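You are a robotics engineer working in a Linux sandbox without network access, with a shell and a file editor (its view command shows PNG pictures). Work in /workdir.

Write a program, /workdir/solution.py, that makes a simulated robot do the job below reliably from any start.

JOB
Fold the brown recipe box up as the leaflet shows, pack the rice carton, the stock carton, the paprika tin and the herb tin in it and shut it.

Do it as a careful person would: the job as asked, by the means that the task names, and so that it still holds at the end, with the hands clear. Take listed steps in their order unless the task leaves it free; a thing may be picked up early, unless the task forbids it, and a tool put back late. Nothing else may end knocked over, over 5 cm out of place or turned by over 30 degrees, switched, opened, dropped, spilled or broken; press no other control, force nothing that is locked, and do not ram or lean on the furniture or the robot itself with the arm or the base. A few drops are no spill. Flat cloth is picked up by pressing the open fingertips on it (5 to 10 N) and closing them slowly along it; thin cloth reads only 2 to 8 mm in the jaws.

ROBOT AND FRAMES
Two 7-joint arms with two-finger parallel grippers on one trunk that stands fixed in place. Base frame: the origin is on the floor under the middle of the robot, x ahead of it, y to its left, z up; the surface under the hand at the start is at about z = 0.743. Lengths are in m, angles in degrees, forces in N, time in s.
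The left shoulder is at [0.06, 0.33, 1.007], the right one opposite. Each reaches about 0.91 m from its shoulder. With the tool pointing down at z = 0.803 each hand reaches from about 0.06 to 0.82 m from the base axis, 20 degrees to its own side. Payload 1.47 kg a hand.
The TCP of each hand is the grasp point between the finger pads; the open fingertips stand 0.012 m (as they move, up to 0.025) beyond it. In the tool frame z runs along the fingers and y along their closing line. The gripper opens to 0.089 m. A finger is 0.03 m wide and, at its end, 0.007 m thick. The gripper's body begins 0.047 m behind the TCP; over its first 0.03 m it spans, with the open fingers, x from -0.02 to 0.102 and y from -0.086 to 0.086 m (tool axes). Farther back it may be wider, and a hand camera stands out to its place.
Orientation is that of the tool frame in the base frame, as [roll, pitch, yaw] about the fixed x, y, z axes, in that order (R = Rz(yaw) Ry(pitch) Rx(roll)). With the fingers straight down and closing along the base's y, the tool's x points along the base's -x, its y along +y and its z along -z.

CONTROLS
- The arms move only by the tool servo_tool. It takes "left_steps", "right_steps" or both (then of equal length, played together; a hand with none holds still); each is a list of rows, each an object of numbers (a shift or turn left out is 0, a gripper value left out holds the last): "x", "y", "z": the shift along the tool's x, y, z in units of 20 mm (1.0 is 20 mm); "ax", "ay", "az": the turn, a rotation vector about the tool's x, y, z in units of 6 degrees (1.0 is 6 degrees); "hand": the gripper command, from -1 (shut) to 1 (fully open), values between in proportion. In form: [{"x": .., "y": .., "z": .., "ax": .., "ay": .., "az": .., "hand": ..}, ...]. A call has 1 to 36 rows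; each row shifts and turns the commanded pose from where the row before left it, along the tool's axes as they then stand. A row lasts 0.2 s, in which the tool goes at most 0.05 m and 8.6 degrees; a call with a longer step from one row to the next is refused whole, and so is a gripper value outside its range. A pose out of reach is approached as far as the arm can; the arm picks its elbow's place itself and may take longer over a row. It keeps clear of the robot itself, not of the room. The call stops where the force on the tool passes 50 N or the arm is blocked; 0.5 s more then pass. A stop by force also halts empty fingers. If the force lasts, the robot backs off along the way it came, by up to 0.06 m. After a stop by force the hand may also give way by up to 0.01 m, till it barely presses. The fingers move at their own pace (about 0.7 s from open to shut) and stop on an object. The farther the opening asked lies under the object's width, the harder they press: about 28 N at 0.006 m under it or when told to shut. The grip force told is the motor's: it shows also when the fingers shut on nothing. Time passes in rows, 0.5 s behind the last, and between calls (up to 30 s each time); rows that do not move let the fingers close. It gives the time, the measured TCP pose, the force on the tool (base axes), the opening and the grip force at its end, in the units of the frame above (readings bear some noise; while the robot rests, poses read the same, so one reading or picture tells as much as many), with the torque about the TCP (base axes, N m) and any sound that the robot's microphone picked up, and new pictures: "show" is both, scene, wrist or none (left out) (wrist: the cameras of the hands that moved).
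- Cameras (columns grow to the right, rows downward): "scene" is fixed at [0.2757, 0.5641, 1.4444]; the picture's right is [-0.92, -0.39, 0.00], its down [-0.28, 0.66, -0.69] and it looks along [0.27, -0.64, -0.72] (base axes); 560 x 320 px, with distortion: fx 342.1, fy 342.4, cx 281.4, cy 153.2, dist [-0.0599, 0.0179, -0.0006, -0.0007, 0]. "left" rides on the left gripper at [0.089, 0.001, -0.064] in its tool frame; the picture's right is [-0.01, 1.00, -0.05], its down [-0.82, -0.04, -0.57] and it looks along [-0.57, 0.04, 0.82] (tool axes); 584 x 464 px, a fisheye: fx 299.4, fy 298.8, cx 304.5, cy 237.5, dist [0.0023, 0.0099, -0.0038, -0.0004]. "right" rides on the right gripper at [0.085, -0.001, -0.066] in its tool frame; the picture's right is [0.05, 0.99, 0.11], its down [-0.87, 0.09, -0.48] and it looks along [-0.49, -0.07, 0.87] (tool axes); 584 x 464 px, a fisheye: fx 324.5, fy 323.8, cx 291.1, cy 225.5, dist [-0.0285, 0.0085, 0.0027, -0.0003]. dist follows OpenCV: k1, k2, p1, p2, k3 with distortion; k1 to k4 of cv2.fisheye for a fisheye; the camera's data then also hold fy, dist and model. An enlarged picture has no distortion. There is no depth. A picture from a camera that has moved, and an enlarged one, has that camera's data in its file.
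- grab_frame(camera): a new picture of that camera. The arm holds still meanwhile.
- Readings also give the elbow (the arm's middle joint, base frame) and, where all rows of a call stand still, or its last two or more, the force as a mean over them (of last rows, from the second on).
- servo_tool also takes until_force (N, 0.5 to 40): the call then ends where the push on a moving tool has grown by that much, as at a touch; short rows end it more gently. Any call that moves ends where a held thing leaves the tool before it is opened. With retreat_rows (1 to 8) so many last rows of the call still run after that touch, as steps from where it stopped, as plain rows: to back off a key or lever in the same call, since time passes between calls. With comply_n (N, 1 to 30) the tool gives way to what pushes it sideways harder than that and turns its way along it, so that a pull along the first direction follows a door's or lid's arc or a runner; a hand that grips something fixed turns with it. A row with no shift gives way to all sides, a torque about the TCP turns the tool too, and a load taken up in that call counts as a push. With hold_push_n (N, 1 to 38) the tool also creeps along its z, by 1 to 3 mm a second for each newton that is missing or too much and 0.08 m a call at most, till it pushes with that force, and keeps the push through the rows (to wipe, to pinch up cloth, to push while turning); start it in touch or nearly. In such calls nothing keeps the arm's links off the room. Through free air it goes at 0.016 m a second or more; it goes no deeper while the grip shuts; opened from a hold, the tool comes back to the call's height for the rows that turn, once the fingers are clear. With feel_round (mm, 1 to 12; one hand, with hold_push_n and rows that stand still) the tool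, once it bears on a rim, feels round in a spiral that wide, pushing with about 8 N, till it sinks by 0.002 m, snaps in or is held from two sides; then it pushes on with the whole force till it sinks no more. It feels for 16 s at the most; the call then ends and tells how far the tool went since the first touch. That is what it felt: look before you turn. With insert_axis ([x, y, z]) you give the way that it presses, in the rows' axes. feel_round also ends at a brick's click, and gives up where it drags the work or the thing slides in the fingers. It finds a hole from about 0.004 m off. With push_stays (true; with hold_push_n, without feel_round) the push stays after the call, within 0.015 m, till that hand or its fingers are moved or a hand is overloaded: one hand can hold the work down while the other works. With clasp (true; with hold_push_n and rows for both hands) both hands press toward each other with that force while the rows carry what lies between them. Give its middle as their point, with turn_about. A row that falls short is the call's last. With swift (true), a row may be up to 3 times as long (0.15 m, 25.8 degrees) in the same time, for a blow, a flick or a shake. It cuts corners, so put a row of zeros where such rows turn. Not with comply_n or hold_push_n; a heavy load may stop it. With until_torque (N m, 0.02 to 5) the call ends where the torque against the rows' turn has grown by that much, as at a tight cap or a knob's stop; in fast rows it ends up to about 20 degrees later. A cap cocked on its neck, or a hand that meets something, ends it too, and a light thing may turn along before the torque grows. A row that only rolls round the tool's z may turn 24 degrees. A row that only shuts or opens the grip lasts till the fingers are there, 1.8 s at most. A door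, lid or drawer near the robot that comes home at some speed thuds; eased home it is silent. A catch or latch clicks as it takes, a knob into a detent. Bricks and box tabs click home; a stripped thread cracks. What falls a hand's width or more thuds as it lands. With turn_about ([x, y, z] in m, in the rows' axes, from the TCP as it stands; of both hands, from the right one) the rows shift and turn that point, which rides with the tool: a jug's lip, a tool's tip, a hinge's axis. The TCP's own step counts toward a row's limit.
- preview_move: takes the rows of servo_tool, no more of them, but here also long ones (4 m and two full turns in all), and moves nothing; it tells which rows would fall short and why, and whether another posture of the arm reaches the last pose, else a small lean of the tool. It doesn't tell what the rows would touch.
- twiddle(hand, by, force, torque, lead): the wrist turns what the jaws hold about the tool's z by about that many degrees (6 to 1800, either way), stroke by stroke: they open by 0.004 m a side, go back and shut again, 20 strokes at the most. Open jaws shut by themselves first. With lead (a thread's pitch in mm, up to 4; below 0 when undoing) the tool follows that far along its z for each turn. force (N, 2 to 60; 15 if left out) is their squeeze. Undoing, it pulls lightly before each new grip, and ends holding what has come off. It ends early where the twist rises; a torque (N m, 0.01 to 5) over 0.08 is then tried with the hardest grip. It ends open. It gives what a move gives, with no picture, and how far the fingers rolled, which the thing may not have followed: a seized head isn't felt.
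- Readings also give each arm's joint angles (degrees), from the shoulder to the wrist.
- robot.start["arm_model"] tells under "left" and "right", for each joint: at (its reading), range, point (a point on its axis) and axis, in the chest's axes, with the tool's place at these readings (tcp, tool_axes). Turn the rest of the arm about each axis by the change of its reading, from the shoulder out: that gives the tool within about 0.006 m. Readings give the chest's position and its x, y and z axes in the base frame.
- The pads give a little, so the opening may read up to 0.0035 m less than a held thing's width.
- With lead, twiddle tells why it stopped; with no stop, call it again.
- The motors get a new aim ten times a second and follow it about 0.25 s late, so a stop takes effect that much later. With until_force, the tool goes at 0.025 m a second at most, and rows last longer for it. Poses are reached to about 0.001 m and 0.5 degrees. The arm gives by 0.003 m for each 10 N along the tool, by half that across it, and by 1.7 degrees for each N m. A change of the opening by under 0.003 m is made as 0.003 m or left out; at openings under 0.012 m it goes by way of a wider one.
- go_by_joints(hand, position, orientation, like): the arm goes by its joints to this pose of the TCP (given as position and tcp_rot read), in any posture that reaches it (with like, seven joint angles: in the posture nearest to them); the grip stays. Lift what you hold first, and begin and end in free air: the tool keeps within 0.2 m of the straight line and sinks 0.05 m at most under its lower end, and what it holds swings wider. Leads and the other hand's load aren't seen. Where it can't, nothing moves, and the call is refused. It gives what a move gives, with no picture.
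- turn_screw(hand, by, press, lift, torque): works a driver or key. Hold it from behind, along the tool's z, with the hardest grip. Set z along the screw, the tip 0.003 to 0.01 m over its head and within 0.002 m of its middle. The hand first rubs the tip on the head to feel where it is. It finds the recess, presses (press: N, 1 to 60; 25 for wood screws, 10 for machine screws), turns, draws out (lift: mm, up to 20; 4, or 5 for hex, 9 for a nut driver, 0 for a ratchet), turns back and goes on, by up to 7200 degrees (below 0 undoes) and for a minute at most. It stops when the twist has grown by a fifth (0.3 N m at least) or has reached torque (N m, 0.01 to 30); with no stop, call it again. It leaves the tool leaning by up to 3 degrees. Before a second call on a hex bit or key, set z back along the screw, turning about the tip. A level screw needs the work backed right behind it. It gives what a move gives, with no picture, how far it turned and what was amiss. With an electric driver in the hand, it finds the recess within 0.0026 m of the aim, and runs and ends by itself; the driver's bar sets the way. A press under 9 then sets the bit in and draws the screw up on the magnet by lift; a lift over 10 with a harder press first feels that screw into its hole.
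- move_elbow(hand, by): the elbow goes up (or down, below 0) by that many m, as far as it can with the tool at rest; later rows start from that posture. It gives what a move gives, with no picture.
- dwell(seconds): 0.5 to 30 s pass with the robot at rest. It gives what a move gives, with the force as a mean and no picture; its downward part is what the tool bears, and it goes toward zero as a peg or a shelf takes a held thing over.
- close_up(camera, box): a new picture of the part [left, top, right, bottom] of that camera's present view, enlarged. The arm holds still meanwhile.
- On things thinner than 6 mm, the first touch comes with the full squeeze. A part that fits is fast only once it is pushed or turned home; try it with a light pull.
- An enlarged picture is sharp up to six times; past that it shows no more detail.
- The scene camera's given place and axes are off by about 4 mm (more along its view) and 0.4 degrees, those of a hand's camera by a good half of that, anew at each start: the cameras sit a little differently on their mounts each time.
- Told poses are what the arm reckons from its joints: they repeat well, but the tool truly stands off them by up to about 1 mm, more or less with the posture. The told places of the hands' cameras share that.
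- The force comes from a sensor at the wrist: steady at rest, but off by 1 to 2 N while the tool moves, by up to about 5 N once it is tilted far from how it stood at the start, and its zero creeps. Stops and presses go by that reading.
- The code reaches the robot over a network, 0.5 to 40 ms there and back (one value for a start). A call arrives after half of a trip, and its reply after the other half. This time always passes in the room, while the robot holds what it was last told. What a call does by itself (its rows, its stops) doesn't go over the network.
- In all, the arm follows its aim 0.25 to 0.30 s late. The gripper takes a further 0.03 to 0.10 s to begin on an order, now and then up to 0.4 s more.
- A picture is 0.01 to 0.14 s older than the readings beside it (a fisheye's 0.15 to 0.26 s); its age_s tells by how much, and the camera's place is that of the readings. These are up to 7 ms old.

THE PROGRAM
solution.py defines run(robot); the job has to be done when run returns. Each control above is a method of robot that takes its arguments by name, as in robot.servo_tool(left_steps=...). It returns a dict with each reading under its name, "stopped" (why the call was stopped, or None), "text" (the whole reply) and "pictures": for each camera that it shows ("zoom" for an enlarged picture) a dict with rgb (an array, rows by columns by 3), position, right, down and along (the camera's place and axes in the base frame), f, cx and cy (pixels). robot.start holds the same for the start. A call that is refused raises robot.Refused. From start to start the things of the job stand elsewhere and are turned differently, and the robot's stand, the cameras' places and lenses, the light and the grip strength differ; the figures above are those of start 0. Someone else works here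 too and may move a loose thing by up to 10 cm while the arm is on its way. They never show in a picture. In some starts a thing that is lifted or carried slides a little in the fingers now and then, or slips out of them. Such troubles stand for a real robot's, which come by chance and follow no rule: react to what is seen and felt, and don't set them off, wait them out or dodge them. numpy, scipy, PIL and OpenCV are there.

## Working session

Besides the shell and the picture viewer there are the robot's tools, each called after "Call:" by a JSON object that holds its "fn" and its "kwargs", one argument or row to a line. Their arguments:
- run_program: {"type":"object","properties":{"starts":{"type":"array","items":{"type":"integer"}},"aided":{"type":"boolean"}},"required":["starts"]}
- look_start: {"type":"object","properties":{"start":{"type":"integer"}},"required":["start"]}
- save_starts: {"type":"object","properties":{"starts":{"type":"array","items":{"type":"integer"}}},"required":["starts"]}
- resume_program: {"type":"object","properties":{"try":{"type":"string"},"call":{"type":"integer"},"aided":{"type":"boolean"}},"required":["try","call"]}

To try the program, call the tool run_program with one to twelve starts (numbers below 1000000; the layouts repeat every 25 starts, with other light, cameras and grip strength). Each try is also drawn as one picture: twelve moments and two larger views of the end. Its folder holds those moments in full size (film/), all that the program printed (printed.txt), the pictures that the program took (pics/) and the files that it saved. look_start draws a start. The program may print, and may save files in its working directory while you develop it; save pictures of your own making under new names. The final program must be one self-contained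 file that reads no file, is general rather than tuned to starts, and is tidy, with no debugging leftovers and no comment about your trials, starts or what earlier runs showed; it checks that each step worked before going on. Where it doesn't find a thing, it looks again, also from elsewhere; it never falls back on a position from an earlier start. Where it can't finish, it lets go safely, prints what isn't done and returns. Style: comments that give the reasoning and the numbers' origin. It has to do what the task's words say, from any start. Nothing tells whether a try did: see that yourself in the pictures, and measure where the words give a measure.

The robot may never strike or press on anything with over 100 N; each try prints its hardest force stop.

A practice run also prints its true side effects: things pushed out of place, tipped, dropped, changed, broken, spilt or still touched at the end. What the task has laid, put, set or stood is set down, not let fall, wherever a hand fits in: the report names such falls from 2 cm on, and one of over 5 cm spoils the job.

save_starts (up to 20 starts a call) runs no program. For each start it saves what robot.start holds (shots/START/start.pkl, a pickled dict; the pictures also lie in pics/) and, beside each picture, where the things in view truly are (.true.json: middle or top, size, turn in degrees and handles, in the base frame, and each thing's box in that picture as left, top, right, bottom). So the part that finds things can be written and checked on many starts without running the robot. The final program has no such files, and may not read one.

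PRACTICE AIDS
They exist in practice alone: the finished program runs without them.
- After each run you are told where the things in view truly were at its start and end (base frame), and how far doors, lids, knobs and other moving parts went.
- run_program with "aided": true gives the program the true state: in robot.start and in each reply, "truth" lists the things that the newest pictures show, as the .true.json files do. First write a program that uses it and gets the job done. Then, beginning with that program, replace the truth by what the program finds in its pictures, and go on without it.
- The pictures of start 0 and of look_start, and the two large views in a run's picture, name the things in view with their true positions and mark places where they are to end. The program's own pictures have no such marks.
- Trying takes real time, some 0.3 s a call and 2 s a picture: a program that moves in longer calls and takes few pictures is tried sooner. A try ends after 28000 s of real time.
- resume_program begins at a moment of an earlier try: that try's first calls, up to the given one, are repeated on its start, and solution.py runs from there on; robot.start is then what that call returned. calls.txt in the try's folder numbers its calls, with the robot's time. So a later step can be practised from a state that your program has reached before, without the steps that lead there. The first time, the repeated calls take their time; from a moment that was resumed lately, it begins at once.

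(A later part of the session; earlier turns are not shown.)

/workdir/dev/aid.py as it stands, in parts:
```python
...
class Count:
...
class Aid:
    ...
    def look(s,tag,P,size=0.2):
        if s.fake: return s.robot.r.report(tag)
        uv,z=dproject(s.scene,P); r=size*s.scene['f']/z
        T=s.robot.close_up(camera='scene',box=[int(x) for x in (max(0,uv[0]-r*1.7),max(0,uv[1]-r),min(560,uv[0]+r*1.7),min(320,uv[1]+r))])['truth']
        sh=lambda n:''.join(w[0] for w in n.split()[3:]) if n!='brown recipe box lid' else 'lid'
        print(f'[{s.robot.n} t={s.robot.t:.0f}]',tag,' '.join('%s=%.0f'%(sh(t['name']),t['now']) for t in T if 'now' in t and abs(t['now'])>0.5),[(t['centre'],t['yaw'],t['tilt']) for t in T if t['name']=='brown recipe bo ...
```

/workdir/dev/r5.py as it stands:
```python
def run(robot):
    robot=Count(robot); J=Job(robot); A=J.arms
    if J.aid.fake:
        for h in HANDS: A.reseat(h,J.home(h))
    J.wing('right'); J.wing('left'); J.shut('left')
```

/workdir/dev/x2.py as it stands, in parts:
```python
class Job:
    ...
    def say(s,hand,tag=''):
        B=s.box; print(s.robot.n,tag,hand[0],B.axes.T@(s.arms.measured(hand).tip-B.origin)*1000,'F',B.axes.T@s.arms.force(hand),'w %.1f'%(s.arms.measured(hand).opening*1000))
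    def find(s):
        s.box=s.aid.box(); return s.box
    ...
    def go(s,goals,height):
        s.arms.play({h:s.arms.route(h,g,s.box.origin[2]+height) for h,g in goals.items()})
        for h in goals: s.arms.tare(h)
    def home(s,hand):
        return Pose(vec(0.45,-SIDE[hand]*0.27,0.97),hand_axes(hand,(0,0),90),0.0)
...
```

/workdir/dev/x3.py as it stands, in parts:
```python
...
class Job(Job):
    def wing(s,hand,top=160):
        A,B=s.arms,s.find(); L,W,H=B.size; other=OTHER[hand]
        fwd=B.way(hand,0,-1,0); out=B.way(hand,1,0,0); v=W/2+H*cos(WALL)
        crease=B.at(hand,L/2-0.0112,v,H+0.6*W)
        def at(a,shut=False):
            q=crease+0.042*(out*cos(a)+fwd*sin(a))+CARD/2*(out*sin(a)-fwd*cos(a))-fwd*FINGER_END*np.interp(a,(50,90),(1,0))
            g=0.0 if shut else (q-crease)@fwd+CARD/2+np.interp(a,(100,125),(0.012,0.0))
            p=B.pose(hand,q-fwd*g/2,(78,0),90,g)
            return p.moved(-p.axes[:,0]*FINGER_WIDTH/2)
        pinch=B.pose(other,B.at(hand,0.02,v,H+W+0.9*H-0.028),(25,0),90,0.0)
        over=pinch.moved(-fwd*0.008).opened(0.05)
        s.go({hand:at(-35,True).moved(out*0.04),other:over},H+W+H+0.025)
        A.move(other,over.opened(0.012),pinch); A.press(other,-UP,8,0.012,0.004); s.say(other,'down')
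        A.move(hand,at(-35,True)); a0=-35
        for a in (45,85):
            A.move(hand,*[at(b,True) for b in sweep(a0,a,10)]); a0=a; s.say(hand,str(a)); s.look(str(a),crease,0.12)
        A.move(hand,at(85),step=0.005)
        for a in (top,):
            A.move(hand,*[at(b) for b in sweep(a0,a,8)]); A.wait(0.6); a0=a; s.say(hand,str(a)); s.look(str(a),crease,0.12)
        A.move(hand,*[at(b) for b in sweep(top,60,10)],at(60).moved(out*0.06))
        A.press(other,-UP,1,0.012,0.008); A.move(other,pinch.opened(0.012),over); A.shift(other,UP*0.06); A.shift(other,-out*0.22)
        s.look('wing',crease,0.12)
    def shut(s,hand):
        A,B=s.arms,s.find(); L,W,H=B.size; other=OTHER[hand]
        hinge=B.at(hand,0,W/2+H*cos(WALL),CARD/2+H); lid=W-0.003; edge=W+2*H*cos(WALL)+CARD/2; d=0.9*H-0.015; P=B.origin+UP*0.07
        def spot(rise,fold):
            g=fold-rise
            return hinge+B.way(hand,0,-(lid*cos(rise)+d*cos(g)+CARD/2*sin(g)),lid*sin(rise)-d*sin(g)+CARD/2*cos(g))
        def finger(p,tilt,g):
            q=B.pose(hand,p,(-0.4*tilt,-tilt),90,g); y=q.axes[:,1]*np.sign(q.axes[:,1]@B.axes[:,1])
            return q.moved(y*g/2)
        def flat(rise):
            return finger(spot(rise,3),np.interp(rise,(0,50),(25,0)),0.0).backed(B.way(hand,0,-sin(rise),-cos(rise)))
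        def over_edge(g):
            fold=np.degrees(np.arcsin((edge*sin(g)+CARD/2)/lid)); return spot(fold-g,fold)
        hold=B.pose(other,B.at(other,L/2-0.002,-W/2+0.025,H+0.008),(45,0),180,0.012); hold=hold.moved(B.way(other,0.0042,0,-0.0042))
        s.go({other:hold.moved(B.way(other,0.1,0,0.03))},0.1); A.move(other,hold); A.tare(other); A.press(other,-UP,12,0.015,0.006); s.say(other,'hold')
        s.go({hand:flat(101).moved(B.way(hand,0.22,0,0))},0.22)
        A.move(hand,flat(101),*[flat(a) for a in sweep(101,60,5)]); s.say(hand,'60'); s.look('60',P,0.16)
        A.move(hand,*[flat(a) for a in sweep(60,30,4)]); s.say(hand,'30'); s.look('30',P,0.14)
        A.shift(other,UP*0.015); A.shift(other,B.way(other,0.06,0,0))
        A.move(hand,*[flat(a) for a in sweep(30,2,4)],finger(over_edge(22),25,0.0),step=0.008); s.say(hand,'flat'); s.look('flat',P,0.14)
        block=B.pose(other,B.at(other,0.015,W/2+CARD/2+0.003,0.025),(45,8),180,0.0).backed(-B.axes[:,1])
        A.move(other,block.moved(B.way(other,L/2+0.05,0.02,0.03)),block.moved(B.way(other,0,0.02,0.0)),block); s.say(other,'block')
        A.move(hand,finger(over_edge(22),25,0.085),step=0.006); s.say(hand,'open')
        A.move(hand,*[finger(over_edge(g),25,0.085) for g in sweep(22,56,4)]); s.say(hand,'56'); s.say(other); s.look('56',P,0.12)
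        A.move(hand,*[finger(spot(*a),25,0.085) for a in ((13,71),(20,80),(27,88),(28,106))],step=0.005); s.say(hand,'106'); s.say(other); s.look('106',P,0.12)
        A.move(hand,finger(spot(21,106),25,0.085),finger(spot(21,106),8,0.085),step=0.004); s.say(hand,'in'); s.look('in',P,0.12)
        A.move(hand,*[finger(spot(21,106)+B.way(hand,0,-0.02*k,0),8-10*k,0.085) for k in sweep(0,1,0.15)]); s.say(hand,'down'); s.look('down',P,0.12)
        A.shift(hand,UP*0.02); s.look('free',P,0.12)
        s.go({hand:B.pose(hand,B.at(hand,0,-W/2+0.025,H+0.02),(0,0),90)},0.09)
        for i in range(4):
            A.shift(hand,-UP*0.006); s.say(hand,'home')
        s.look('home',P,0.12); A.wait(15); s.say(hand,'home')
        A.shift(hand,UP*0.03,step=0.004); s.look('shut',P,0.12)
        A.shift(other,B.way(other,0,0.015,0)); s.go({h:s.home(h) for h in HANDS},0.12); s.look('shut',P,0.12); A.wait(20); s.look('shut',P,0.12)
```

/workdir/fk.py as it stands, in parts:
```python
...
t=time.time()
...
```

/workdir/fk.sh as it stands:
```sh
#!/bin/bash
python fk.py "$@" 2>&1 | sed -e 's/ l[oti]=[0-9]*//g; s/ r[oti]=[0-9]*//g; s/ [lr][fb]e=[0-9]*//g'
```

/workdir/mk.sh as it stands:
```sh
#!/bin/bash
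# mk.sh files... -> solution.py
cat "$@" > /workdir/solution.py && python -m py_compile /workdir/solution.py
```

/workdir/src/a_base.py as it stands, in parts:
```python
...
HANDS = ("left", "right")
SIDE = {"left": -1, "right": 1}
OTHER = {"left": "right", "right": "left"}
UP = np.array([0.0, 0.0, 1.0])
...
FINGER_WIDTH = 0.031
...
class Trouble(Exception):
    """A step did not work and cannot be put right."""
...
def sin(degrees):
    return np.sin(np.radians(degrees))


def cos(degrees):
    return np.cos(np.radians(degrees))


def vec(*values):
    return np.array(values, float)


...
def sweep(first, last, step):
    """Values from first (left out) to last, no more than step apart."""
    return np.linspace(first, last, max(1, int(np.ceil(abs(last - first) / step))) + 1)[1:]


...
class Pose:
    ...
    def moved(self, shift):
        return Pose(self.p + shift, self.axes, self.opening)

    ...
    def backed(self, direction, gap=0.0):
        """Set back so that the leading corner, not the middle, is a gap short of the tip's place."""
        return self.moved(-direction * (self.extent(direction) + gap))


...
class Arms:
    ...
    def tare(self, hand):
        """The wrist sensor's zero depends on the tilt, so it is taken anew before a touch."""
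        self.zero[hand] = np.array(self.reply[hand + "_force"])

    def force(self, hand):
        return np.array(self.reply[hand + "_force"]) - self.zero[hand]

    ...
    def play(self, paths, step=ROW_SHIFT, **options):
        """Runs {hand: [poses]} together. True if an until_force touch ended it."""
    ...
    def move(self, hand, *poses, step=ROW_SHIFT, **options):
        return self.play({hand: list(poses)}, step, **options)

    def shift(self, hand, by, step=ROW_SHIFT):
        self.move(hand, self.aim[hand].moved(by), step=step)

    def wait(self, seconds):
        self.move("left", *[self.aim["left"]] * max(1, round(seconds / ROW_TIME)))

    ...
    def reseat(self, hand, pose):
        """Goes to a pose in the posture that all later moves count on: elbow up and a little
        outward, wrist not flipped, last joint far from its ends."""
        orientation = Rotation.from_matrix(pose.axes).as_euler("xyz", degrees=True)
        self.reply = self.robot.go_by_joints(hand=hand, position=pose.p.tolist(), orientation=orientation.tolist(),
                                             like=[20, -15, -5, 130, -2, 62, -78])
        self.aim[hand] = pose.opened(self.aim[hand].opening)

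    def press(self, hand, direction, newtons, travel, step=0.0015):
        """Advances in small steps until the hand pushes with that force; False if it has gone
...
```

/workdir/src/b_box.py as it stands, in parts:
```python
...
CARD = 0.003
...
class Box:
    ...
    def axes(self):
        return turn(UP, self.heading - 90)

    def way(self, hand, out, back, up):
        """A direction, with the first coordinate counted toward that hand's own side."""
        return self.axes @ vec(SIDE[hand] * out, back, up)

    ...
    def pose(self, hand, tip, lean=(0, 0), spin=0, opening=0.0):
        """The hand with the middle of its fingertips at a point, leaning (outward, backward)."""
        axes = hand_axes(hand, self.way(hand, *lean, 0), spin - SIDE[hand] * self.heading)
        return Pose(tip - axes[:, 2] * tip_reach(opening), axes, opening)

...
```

```bash
cd /workdir && python - <<'E'
s=open('dev/x3.py').read()
s=s.replace("top=160","top=172").replace("A.press(other,-UP,8,0.012,0.004)","A.press(other,-UP,14,0.012,0.007)")
s=s.replace("""        A.move(hand,*[flat(a) for a in sweep(60,30,4)]); s.say(hand,'30'); s.look('30',P,0.14)
""","""        A.move(hand,*[flat(a) for a in sweep(60,48,4)]); s.say(hand,'48'); s.look('48',P,0.14)
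        if np.linalg.norm(A.force(hand))>3.2: raise Trouble('wing jam')
        A.move(hand,*[flat(a) for a in sweep(48,30,4)])
""")
s=s.replace("s.say(hand,'open')\n","s.say(hand,'open')\n        if np.linalg.norm(A.force(hand))>15: raise Trouble('jam')\n")
open('dev/x3.py','w').write(s)
E
./mk.sh src/a_base.py src/b_box.py dev/aid.py dev/x2.py dev/x3.py dev/r5.py; Q=1 ./fk.sh f > /tmp/o.txt; sed -n '/^\[wing\] t=4/,$p' /tmp/o.txt | cut -c1-200
```

```text
[wing] t=45 [487.3  -9.8] -1.8 tilt0 front=85 back=85 lw=85 rw=85
    touch L.pad/lid:1.1 R.pad/tuck:70.6 L.pad/lw:3.2 | near L.link/lid:3 L.link/lw:4 R.link/tuck:2
    q [  -7   35   -5  108   74   90 -145] [ 24   6 -24 101  28  75 -95]
41 hold r [105.7 -44.3  60.9] F [-0.3 -3.4 12.6] w 12.4
43 60 l [ -0.  -10.8 219.4] F [-0.7  0.4  0.7] w 0.0
[60] t=56 [481.   -7.1] -0.0 tilt0 front=85 back=91 lid=26 tuck=3 lw=85 rw=85
    touch R.pad/rt:14.9 L.pad/tuck:1.1 | near 
    q [ 41  12  -2  99   0  69 -53] [ 29  10 -18 142  76  48 -50]
44 48 l [ -0.4 -41.2 199.9] F [-1.8  2.1  4. ] w 0.0
[48] t=57 [474.8  -4. ] 3.4 tilt0 front=85 back=91 lid=31 tuck=23 lw=86 rw=86
    touch L.pad/tuck:5.8 R.pad/rt:13.3 | near 
    q [ 42   8  -1 108  -1  63 -50] [ 29  10 -18 142  76  48 -50]
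real 21.9505615234375
```

Call:
{"fn": "resume_program", "kwargs": {
  "try": "041_start24",
  "call": 225,
  "aided": true
}}

```text
start 24: the program ran to its end; ended at 639 s after 100 calls; force stops 0; side effects: none; picture: runs/042_start24/film.png
truly, at the start (base frame, m): brown recipe box middle [0.54, -0.01, 0.74], turned -92.0 degrees; rice carton middle [0.478, 0.331, 0.754], turned -102.0 degrees; brown recipe box inside top [0.544, -0.01, 0.742], turned -92.0 degrees; stock carton middle [0.523, -0.268, 0.751], turned -84.0 degrees; paprika tin middle [0.677, 0.293, 0.753], turned -62.0 degrees; herb tin middle [0.773, -0.233, 0.753], turned -84.0 degrees; brown recipe box right front ear middle [0.437, -0.138, 0.74], turned to -0.0 degrees (shut 90.0, open 0.0); brown recipe box right outer wall middle [0.536, -0.146, 0.74], turned to 0.0 degrees (shut 90.0, open 0.0); brown recipe box right wall top middle [0.534, -0.181, 0.74], turned to 0.0 degrees (shut 90.0, open 0.0); brown recipe box front wall middle [0.44, -0.006, 0.74], turned to 0.0 degrees (shut 90.0, open 0.0); brown recipe box right inner wall middle [0.533, -0.215, 0.74], turned to 0.0 degrees (shut 90.0, open 0.0); brown recipe box right back ear middle [0.634, -0.144, 0.74], turned to 0.0 degrees (shut 90.0, open 0.0); brown recipe box left front ear middle [0.445, 0.125, 0.74], turned to -0.0 degrees (shut 90.0, open 0.0); brown recipe box back wall middle [0.64, -0.013, 0.74], turned to -0.0 degrees (shut 90.0, open 0.0); brown recipe box left inner wall middle [0.546, 0.196, 0.74], turned to 0.0 degrees (shut 90.0, open 0.0); brown recipe box left wall top middle [0.545, 0.161, 0.74], turned to 0.0 degrees (shut 90.0, open 0.0)
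truly, at the end (base frame, m): brown recipe box middle [0.489, 0.002, 0.74], turned -85.0 degrees; rice carton middle [0.478, 0.331, 0.754], turned -102.0 degrees; brown recipe box inside top [0.493, 0.002, 0.742], turned -85.0 degrees; stock carton middle [0.641, -0.319, 0.751], turned -83.0 degrees; paprika tin middle [0.677, 0.293, 0.753], turned -62.0 degrees; herb tin middle [0.773, -0.233, 0.753], turned -84.0 degrees; brown recipe box left lid wing middle [0.479, 0.093, 0.82], turned to 92.8 degrees (shut 90.0, open 0.0); brown recipe box left wall top middle [0.481, 0.102, 0.803], turned to 93.0 degrees (shut 90.0, open 0.0); brown recipe box right lid wing middle [0.493, -0.089, 0.821], turned to 96.3 degrees (shut 90.0, open 0.0); brown recipe box right wall top middle [0.497, -0.099, 0.804], turned to 86.7 degrees (shut 90.0, open 0.0); brown recipe box left outer wall middle [0.481, 0.106, 0.772], turned to 89.6 degrees (shut 90.0, open 0.0); brown recipe box right front ear middle [0.46, -0.102, 0.77], turned to 89.6 degrees (shut 90.0, open 0.0); brown recipe box left front ear middle [0.444, 0.099, 0.77], turned to 89.6 degrees (shut 90.0, open 0.0); brown recipe box left inner wall middle [0.482, 0.098, 0.772], turned to 86.4 degrees (shut 90.0, open 0.0); brown recipe box right outer wall middle [0.497, -0.103, 0.772], turned to 89.6 degrees (shut 90.0, open 0.0); brown recipe box left back ear middle [0.518, 0.105, 0.77], turned to 89.6 degrees (shut 90.0, open 0.0)
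truly, parts that move: brown recipe box right front ear turns from 90 (shut) to 0 (open) degrees: -0 at the start, -0 to 90.3 on the way, 89.6 at the end; brown recipe box right outer wall turns from 90 (shut) to 0 (open) degrees: 0 at the start, 0 to 90.4 on the way, 89.6 at the end; brown recipe box right wall top turns from 90 (shut) to 0 (open) degrees: 0 at the start, 0 to 87.1 on the way, 86.7 at the end; brown recipe box front wall turns from 90 (shut) to 0 (open) degrees: 0 at the start, 0 to 91.2 on the way, 90.6 at the end; brown recipe box right inner wall turns from 90 (shut) to 0 (open) degrees: 0 at the start, 0 to 109.8 on the way, 92.6 at the end; brown recipe box right back ear turns from 90 (shut) to 0 (open) degrees: 0 at the start, 0 to 90.3 on the way, 89.6 at the end; brown recipe box left front ear turns from 90 (shut) to 0 (open) degrees: -0 at the start, -0 to 92 on the way, 89.6 at the end; brown recipe box back wall turns from 90 (shut) to 0 (open) degrees: -0 at the start, -0 to 91.2 on the way, 91.1 at the end
bw=90 lfe=90 rlw=96 fw=89 [([0.518, -0.003, 0.74], -85.0, 0)]
[54 t=550] wing llw=93 lwt=93 lbe=90 low=90 liw=86 lfe=90 rlw=96 bw=90 fw=89 [([0.518, -0.003, 0.74], -85.0, 0)]
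60 hold r [107.  -43.2  60.4] F [ 1.3 -4.6 11.9] w 13.6
62 60 l [  0.4 -11.5 219.4] F [-0.3  1.6  0.1] w 0.0
[63 t=565] 60 tf=4 rwt=87 rfe=90 row=90 riw=92 rlw=96 rbe=90 lid=28 fw=89 llw=93 [([0.518, -0.002, 0.74], -85.0, 0)]
64 48 l [  0.7 -42.6 197.7] F [0.1 1.2 0.6] w 0.0
[65 t=566] 48 tf=4 rwt=87 rfe=90 rlw=96 row=90 riw=92 rbe=90 lid=39 fw=89 llw=93 [([0.518, -0.002, 0.74], -85.0, 0)]
69 flat l [  -0.1 -100.3   56.4] F [-0.9 -0.1  1.6] w 0.0
[70 t=574] flat tf=4 fw=90 rwt=87 rfe=90 row=90 lid=88 riw=92 rlw=96 rbe=90 lfe=90 [([0.533, 0.002, 0.761], -84.0, 17)]
71 block r [16.6 89.9 26. ] F [1.  2.9 1.4] w 0.0
72 open l [  2.6 -62.7  75.7] F [-0.4 -2.1  2.1] w 86.0
73 56 l [  3.6 -51.   74.3] F [-0.4 -8.3  4.6] w 87.6
73  r [17.9 92.  26.8] F [0.9 7.2 0.1] w 0.0
[74 t=580] 56 lid=89 tf=12 fw=91 bw=90 rbe=90 rlw=96 rwt=87 riw=93 rfe=90 row=90 [([0.529, 0.006, 0.761], -82.0, 18)]
75 106 l [  2.1 -17.6 105.7] F [-0.6 -0.6  1.1] w 85.6
75  r [16.  88.6 25.2] F [0.4 0.7 0. ] w 0.0
[76 t=584] 106 lid=82 bw=91 rbe=90 tf=2 rlw=96 rwt=87 fw=91 riw=93 row=90 llw=93 [([0.525, 0.008, 0.76], -83.0, 17)]
77 in l [  0.4 -16.   78.2] F [ 0.5 -0.1  1.2] w 85.6
[78 t=586] in lid=87 bw=91 fw=91 rbe=90 tf=1 rlw=96 rwt=87 riw=93 row=90 llw=93 [([0.51, 0.005, 0.74], -84.0, 0)]
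79 down l [  0.4 -35.8  70.4] F [-0.  -0.1  0.9] w 85.6
[80 t=588] down lid=86 bw=91 fw=91 tf=1 rlw=96 rwt=87 rbe=90 riw=93 llw=93 lwt=93 [([0.495, 0.001, 0.74], -86.0, 0)]
[82 t=589] free lid=77 bw=91 tf=1 fw=91 rlw=96 rbe=90 rwt=87 llw=93 lwt=93 riw=93 [([0.495, 0.001, 0.74], -86.0, 0)]
84 home l [  0.5 -44.1  77.4] F [ 0.2 -0.7  0.1] w 0.0
85 home l [  0.6 -43.6  71.6] F [ 0.2 -0.8  0.3] w 0.0
86 home l [  0.7 -43.1  67.2] F [-0.2 -0.9  2.2] w 0.0
87 home l [  1.5 -42.3  66.9] F [-2.2 -3.5 12.6] w 0.0
[88 t=594] home lid=88 bw=91 fw=91 rlw=96 rwt=87 rbe=90 riw=93 llw=93 rfe=90 [([0.496, 0.001, 0.74], -86.0, 0)]
91 home l [  1.6 -41.9  66.9] F [-2.3 -3.2 12.2] w 0.0
[93 t=612] shut lid=74 bw=91 fw=91 rlw=96 rbe=90 rwt=87 llw=93 lwt=93 riw=93 [([0.492, 0.002, 0.74], -86.0, 0)]
[96 t=618] shut llw=93 lwt=93 rlw=96 rwt=87 low=90 rfe=90 lfe=90 liw=86 row=90 lbe=90 riw=93 [([0.489, 0.002, 0.74], -85.0, 0)]
[100 t=639] shut llw=93 lwt=93 rlw=96 rwt=87 low=90 rfe=90 lfe=90 liw=86 row=90 lbe=90 riw=93 [([0.489, 0.002, 0.74], -85.0, 0)]
```

```bash
cd /workdir && sed -E 's/ (l|r)(wt|iw|ow|fe|be)=[0-9]+//g' runs/042_start24/printed.txt | head -20; sed -n '283,296p' runs/042_start24/calls.txt | tr '\n' ';'
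```

```text
7 down l [ 20.5  74.7 227.4] F [ 0.2 -0.2 12.6] w 2.7
9 45 r [128.9  49.1 129.5] F [ 1.   2.9 -0.8] w 0.0
[10 t=497] 45 tf=2 rlw=44 lid=-1 llw=3 bw=90 [([0.515, -0.005, 0.74], -85.0, 0)]
11 85 r [103.6  30.2 129.1] F [ 2.3  1.4 -0.7] w 0.0
[12 t=498] 85 tf=2 rlw=83 lid=-1 bw=90 llw=3 fw=89 [([0.515, -0.005, 0.74], -85.0, 0)]
   # 14 ['stopped in row 11 (right hand): the held thing left the tool; the commanded pose is now the measured one'] [] [41.8, 20.8, -19.2, 93.0, 34.3, 58.7, -76.8] [11.8, 40.0, -12.1, 101.8, 85.5, 88.2, -140.9]
16 172 r [ 57.7  70.5 129.9] F [ 3.2  1.8 -0.1] w 8.0
[17 t=506] 172 rlw=172 tf=2 lid=-1 bw=90 llw=3 [([0.514, -0.003, 0.742], -85.0, 1)]
[28 t=519] wing rlw=96 llw=3 lid=-1 tf=1 bw=90 fw=89 [([0.514, -0.004, 0.74], -85.0, 0)]
34 down r [-20.3  74.  227.7] F [-0.1  0.  12.6] w 2.7
36 45 l [-129.6   51.8  129.2] F [-3.1  0.9  0. ] w 0.0
[37 t=531] 45 tf=2 llw=40 lid=-1 rlw=96 bw=90 fw=89 [([0.518, -0.003, 0.74], -85.0, 0)]
38 85 l [-103.    32.1  129.2] F [-2.1 -0.2 -0.1] w 0.0
[39 t=532] 85 tf=2 llw=84 lid=-1 rlw=96 bw=90 fw=89 [([0.518, -0.003, 0.74], -85.0, 0)]
42 172 l [-55.9  70.5 129.9] F [-1.9 -0.4 -0.1] w 8.4
[43 t=538] 172 llw=172 tf=2 lid=-1 bw=90 rlw=96 fw=89 [([0.518, -0.003, 0.74], -85.0, 0)]
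[54 t=550] wing llw=93 rlw=96 bw=90 fw=89 [([0.518, -0.003, 0.74], -85.0, 0)]
60 hold r [107.  -43.2  60.4] F [ 1.3 -4.6 11.9] w 13.6
62 60 l [  0.4 -11.5 219.4] F [-0.3  1.6  0.1] w 0.0
[63 t=565] 60 tf=4 rlw=96 lid=28 fw=89 llw=93 [([0.518, -0.002, 0.74], -85.0, 0)]
283 556.6 s servo_tool;284 557.4 s servo_tool;285 558.1 s servo_tool;286 561.7 s servo_tool;287 565.0 s servo_tool;288 565.1 s close_up;289 566.3 s servo_tool;290 566.3 s close_up;291 567.9 s servo_tool;292 568.6 s servo_tool;293 569.6 s servo_tool;294 573.6 s servo_tool;295 573.6 s close_up;296 576.0 s servo_tool;
```

View /workdir/runs/042_start24/film.png

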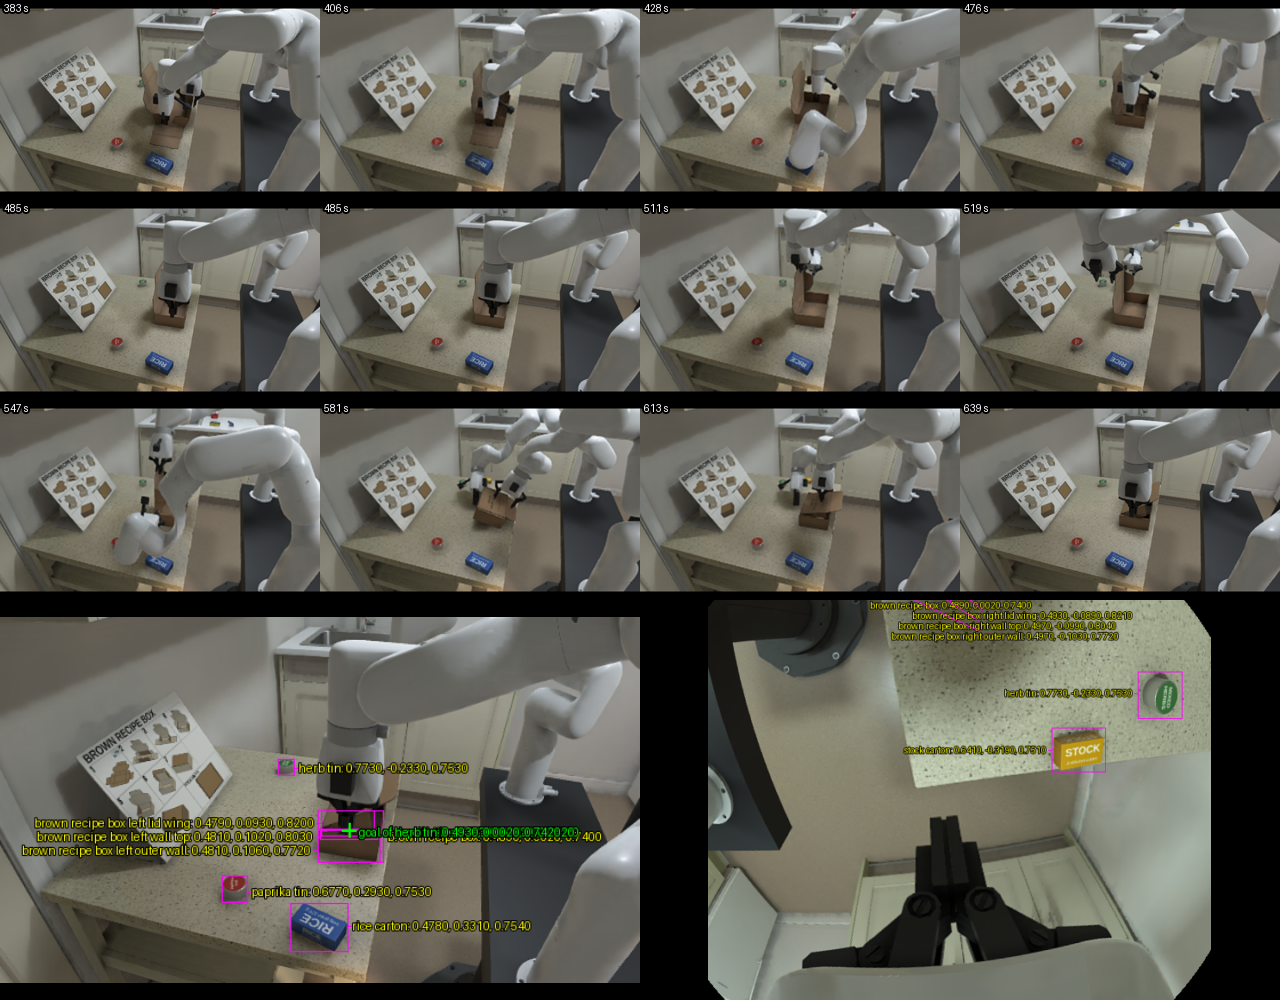

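```bash
cd /workdir
python - <<'E'
s=open('dev/x3.py').read()
a=s.index("    def shut(")
s=s[:a]+'''    def shut(s,hand):
        A,B=s.arms,s.find(); L,W,H=B.size; other=OTHER[hand]; P=B.origin+UP*0.07
        lid=W-0.003; tuck=0.9*H; fwd=-B.axes[:,1]
        def spot(f,z): return B.at(hand,0,W/2-f,CARD/2+H+z)
        def finger(f,z): return B.pose(hand,spot(f+FINGER_WIDTH/2,z),(0,0),0)
        def flat(rise):
            r=lid+tuck-0.018
            return finger(r*cos(rise)-FINGER_WIDTH*np.interp(rise,(0,25),(0.5,1)),r*sin(rise)+CARD/2)
        def holder(f,z):
            p=B.pose(other,spot(f-FINGER_WIDTH/2,z),(45,0),180); return p.backed(-UP)
        hold=B.pose(other,B.at(other,L/2+0.002,0,H+0.004),(45,0),180,0.012)
        s.go({other:hold.moved(B.way(other,0.1,0,0.03))},0.1); A.move(other,hold); A.tare(other); A.press(other,-UP,12,0.015,0.006); s.say(other,'hold')
        s.go({hand:flat(101).moved(B.way(hand,0.15,0,0))},0.22)
        A.move(hand,flat(101),*[flat(a) for a in sweep(101,48,5)]); s.say(hand,'48'); s.look('48',P,0.14)
        if np.linalg.norm(A.force(hand))>3.2: raise Trouble('wing jam')
        A.move(hand,*[flat(a) for a in sweep(48,4,4)])
        A.move(other,hold.moved(UP*0.02),holder(0.009,0.02),holder(0.009,0.006)); A.tare(other); A.press(other,-UP,12,0.015,0.006); s.say(other,'hinge'); s.look('flat',P,0.14)
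        down=A.aim[other]; f=lid+0.7*tuck
        A.move(hand,finger(f+0.005,0.002),finger(f,-0.74*tuck),step=0.005); s.say(hand,'past'); s.say(other); s.look('past',P,0.12)
        A.play({hand:[finger(lid+0.47*tuck,-0.42*tuck),finger(W+0.016,0.005),finger(W-0.011,0.005)],other:[down.moved(UP*z) for z in (0.0015,0.0035,0.004)]},step=0.005); s.say(hand,'over'); s.say(other); s.look('over',P,0.12)
        on=lambda rise:holder(0.065*cos(rise),0.065*sin(rise)-0.001)
        A.move(other,on(28),on(21),step=0.006); s.say(hand,'in'); s.say(other); s.look('in',P,0.12)
        A.play({hand:[finger(W+0.015,0.005)],other:[on(8)]},step=0.004); s.say(hand,'off'); s.say(other); s.look('off',P,0.12)
        A.move(other,on(-2),step=0.004); s.say(other,'home'); s.look('home',P,0.12)
        A.press(other,-UP,15,0.01,0.004); s.say(other,'home'); s.look('home',P,0.12); A.wait(20); s.say(other,'home')
        for i in range(5): A.shift(other,UP*0.003); s.say(other,'up')
        s.look('shut',P,0.12); print(A.heard)
        s.go({h:s.home(h).moved(vec(0,-SIDE[h]*0.1,0)) for h in HANDS},0.12); s.look('shut',P,0.12); A.wait(20); s.look('shut',P,0.12)
'''
open('dev/x3.py','w').write(s)
s=open('dev/aid.py').read()
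s=s.replace("abs(t['now'])>0.5)","abs(t['now'])>0.5 and not (len(sh(t['name']))==3 and sh(t['name'])[1:] in ('wt','iw','ow','fe','be') and abs(t['now']-90)<4.5))")
open('dev/aid.py','w').write(s)
E
cat > dev/r5.py <<'E'
def run(robot):
    robot=Count(robot); J=Job(robot); A=J.arms
    if J.aid.fake:
        for h in HANDS: A.reseat(h,J.home(h))
        F=robot.r
        for h in HANDS:
            i=F.names.index(h+' wing'); F.d.qpos[F.q[i]]=F.rest[i]=np.radians(93); F.peak[i]=3
    J.shut('left')
E
./mk.sh src/a_base.py src/b_box.py dev/aid.py dev/x2.py dev/x3.py dev/r5.py; Q=1 ./fk.sh f | cut -c1-200
```

```text
6 hold r [105.8   0.   61.1] F [ 0.2  0.3 10.7] w 12.3
8 48 l [ -0.  -31.2 194.7] F [-0.1  0.   0. ] w 0.0
[48] t=16 [502.4  -9.5] -1.7 tilt0 front=85 back=91 lid=40 tuck=3 lw=93 rw=93
    touch R.pad/rt:11.3 L.pad/tuck:1.3 | near left/J.7:11
    q [  37   13    3  103   -1   64 -142] [ 18  17  -9 130  71  50 -46]
12 hinge r [-0.  75.2 69.5] F [ 1.   1.8 10.5] w 0.0
[flat] t=20 [501.7  -9.4] -1.6 tilt0 front=85 back=91 lid=85 tuck=2 lw=93 rw=93
    touch R.pad/rt:11.3 L.pad/tuck:1.4 R.pad/lid:10.6 | near 
    q [  40   12    5  125   -1   44 -136] [ 24  30  -5 109  70  47 -32]
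13 past l [  -0.  -122.1   23.2] F [-0.1 -3.3  1.8] w 0.0
13  r [-0.3 75.  69.3] F [0.4 0.2 9.6] w 0.0
[past] t=24 [501.9  -9.4] -1.5 tilt0 front=91 back=91 lid=87 tuck=51 lw=93 rw=93
    touch R.pad/lid:10.5 L.pad/tuck:7.0 | near 
    q [  41   17    5  129   -3   34 -134] [ 24  30  -5 109  70  47 -32]
14 over l [ -0.1 -74.6  69.6] F [-0.3 -3.6  0.3] w 0.0
14  r [-0.2 76.4 72.4] F [0.3 3.6 8. ] w 0.0
[over] t=27 [502.1  -9.5] -1.5 tilt0 front=85 back=91 lid=60 tuck=112 lw=93 rw=93
    touch R.pad/lid:10.0 L.pad/tuck:5.3 | near L.link/tuck:6
    q [  38   16    4  120   -2   44 -139] [ 24  30  -5 109  70  47 -32]
15 in l [ -0.  -75.3  68.6] F [-0.1 -5.  -2.3] w 0.0
15  r [-0.1 25.3 93.9] F [0.3 4.6 5.8] w 0.0
[in] t=30 [501.7 -10.1] -2.0 tilt0 front=85 back=91 lid=66 tuck=112 lw=93 rw=93
    touch R.pad/lid:8.6 L.pad/tuck:5.5 | near L.link/lid:2 L.link/tuck:1
    q [  38   16    4  120   -2   44 -139] [ 26  20  -4 120  72  45 -32]
16 off l [  0.  -99.   69.5] F [ 0.1 -0.1 -0.2] w 0.0
16  r [-0.2 19.8 78.6] F [-0.1  0.5  3.4] w 0.0
[off] t=32 [499.2 -10.1] -2.0 tilt0 front=85 back=89 lid=82 tuck=93 lw=93 rw=93
    touch R.pad/lid:7.0 L.pad/tuck:4.8 | near L.link/lid:3 L.link/tuck:2
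    q [  40   13    5  124   -2   42 -137] [ 26  21  -4 121  73  44 -35]
17 home r [-0.2 19.2 68.5] F [ 0.2 -0.2  6. ] w 0.0
[home] t=32 [499.5 -10.1] -2.0 tilt0 front=85 back=89 lid=92 tuck=87 lw=93 rw=93
    touch R.pad/lid:6.5 | near 
    q [  40   13    5  124   -2   42 -137] [ 25  23  -4 121  75  43 -37]
18 home r [-0.2 19.6 67.8] F [ 0.7 -0.  13.2] w 0.0
[home] t=33 [499.5 -10.1] -2.0 tilt0 front=85 back=89 lid=93 tuck=86 lw=93 rw=93
    touch R.pad/lid:13.2 | near 
    q [  40   13    5  124   -2   42 -137] [ 25  23  -3 121  75  43 -37]
21 home r [-0.5 19.9 67.6] F [ 0.2  0.6 13.1] w 0.0
22 up r [-0.5 19.5 68. ] F [-0.4  0.5  7.1] w 0.0
23 up r [-0.3 19.1 68.4] F [-0.6  0.1  1.3] w 0.0
24 up r [-0.  19.  70.8] F [0.1 0.  0.1] w 0.0
25 up r [-0.  19.  73.8] F [ 0.  -0.  -0.1] w 0.0
26 up r [-0.  19.  76.8] F [-0.  -0.2 -0. ] w 0.0
[shut] t=56 [499.4 -10.5] -2.0 tilt0 front=85 back=87 lid=94 tuck=86 lw=93 rw=93
    touch R.pad/lid:15.3 | near R.kn/lid:8
    q [  40   13    5  124   -2   42 -137] [ 26  21  -4 121  74  44 -35]

[shut] t=59 [499.4 -10.5] -2.0 tilt0 front=85 back=87 lid=94 tuck=86 lw=93 rw=93
    touch  | near 
    q [ 12 -15 -16 132  -5  63 -92] [ 15 -16 -19 132  -6  63 -91]
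[shut] t=80 [499.4 -10.5] -2.0 tilt0 front=85 back=86 lid=94 tuck=85 lw=93 rw=93
    touch  | near 
    q [ 12 -15 -16 132  -5  63 -92] [ 15 -16 -19 132  -6  63 -91]
real 23.407182455062866
```

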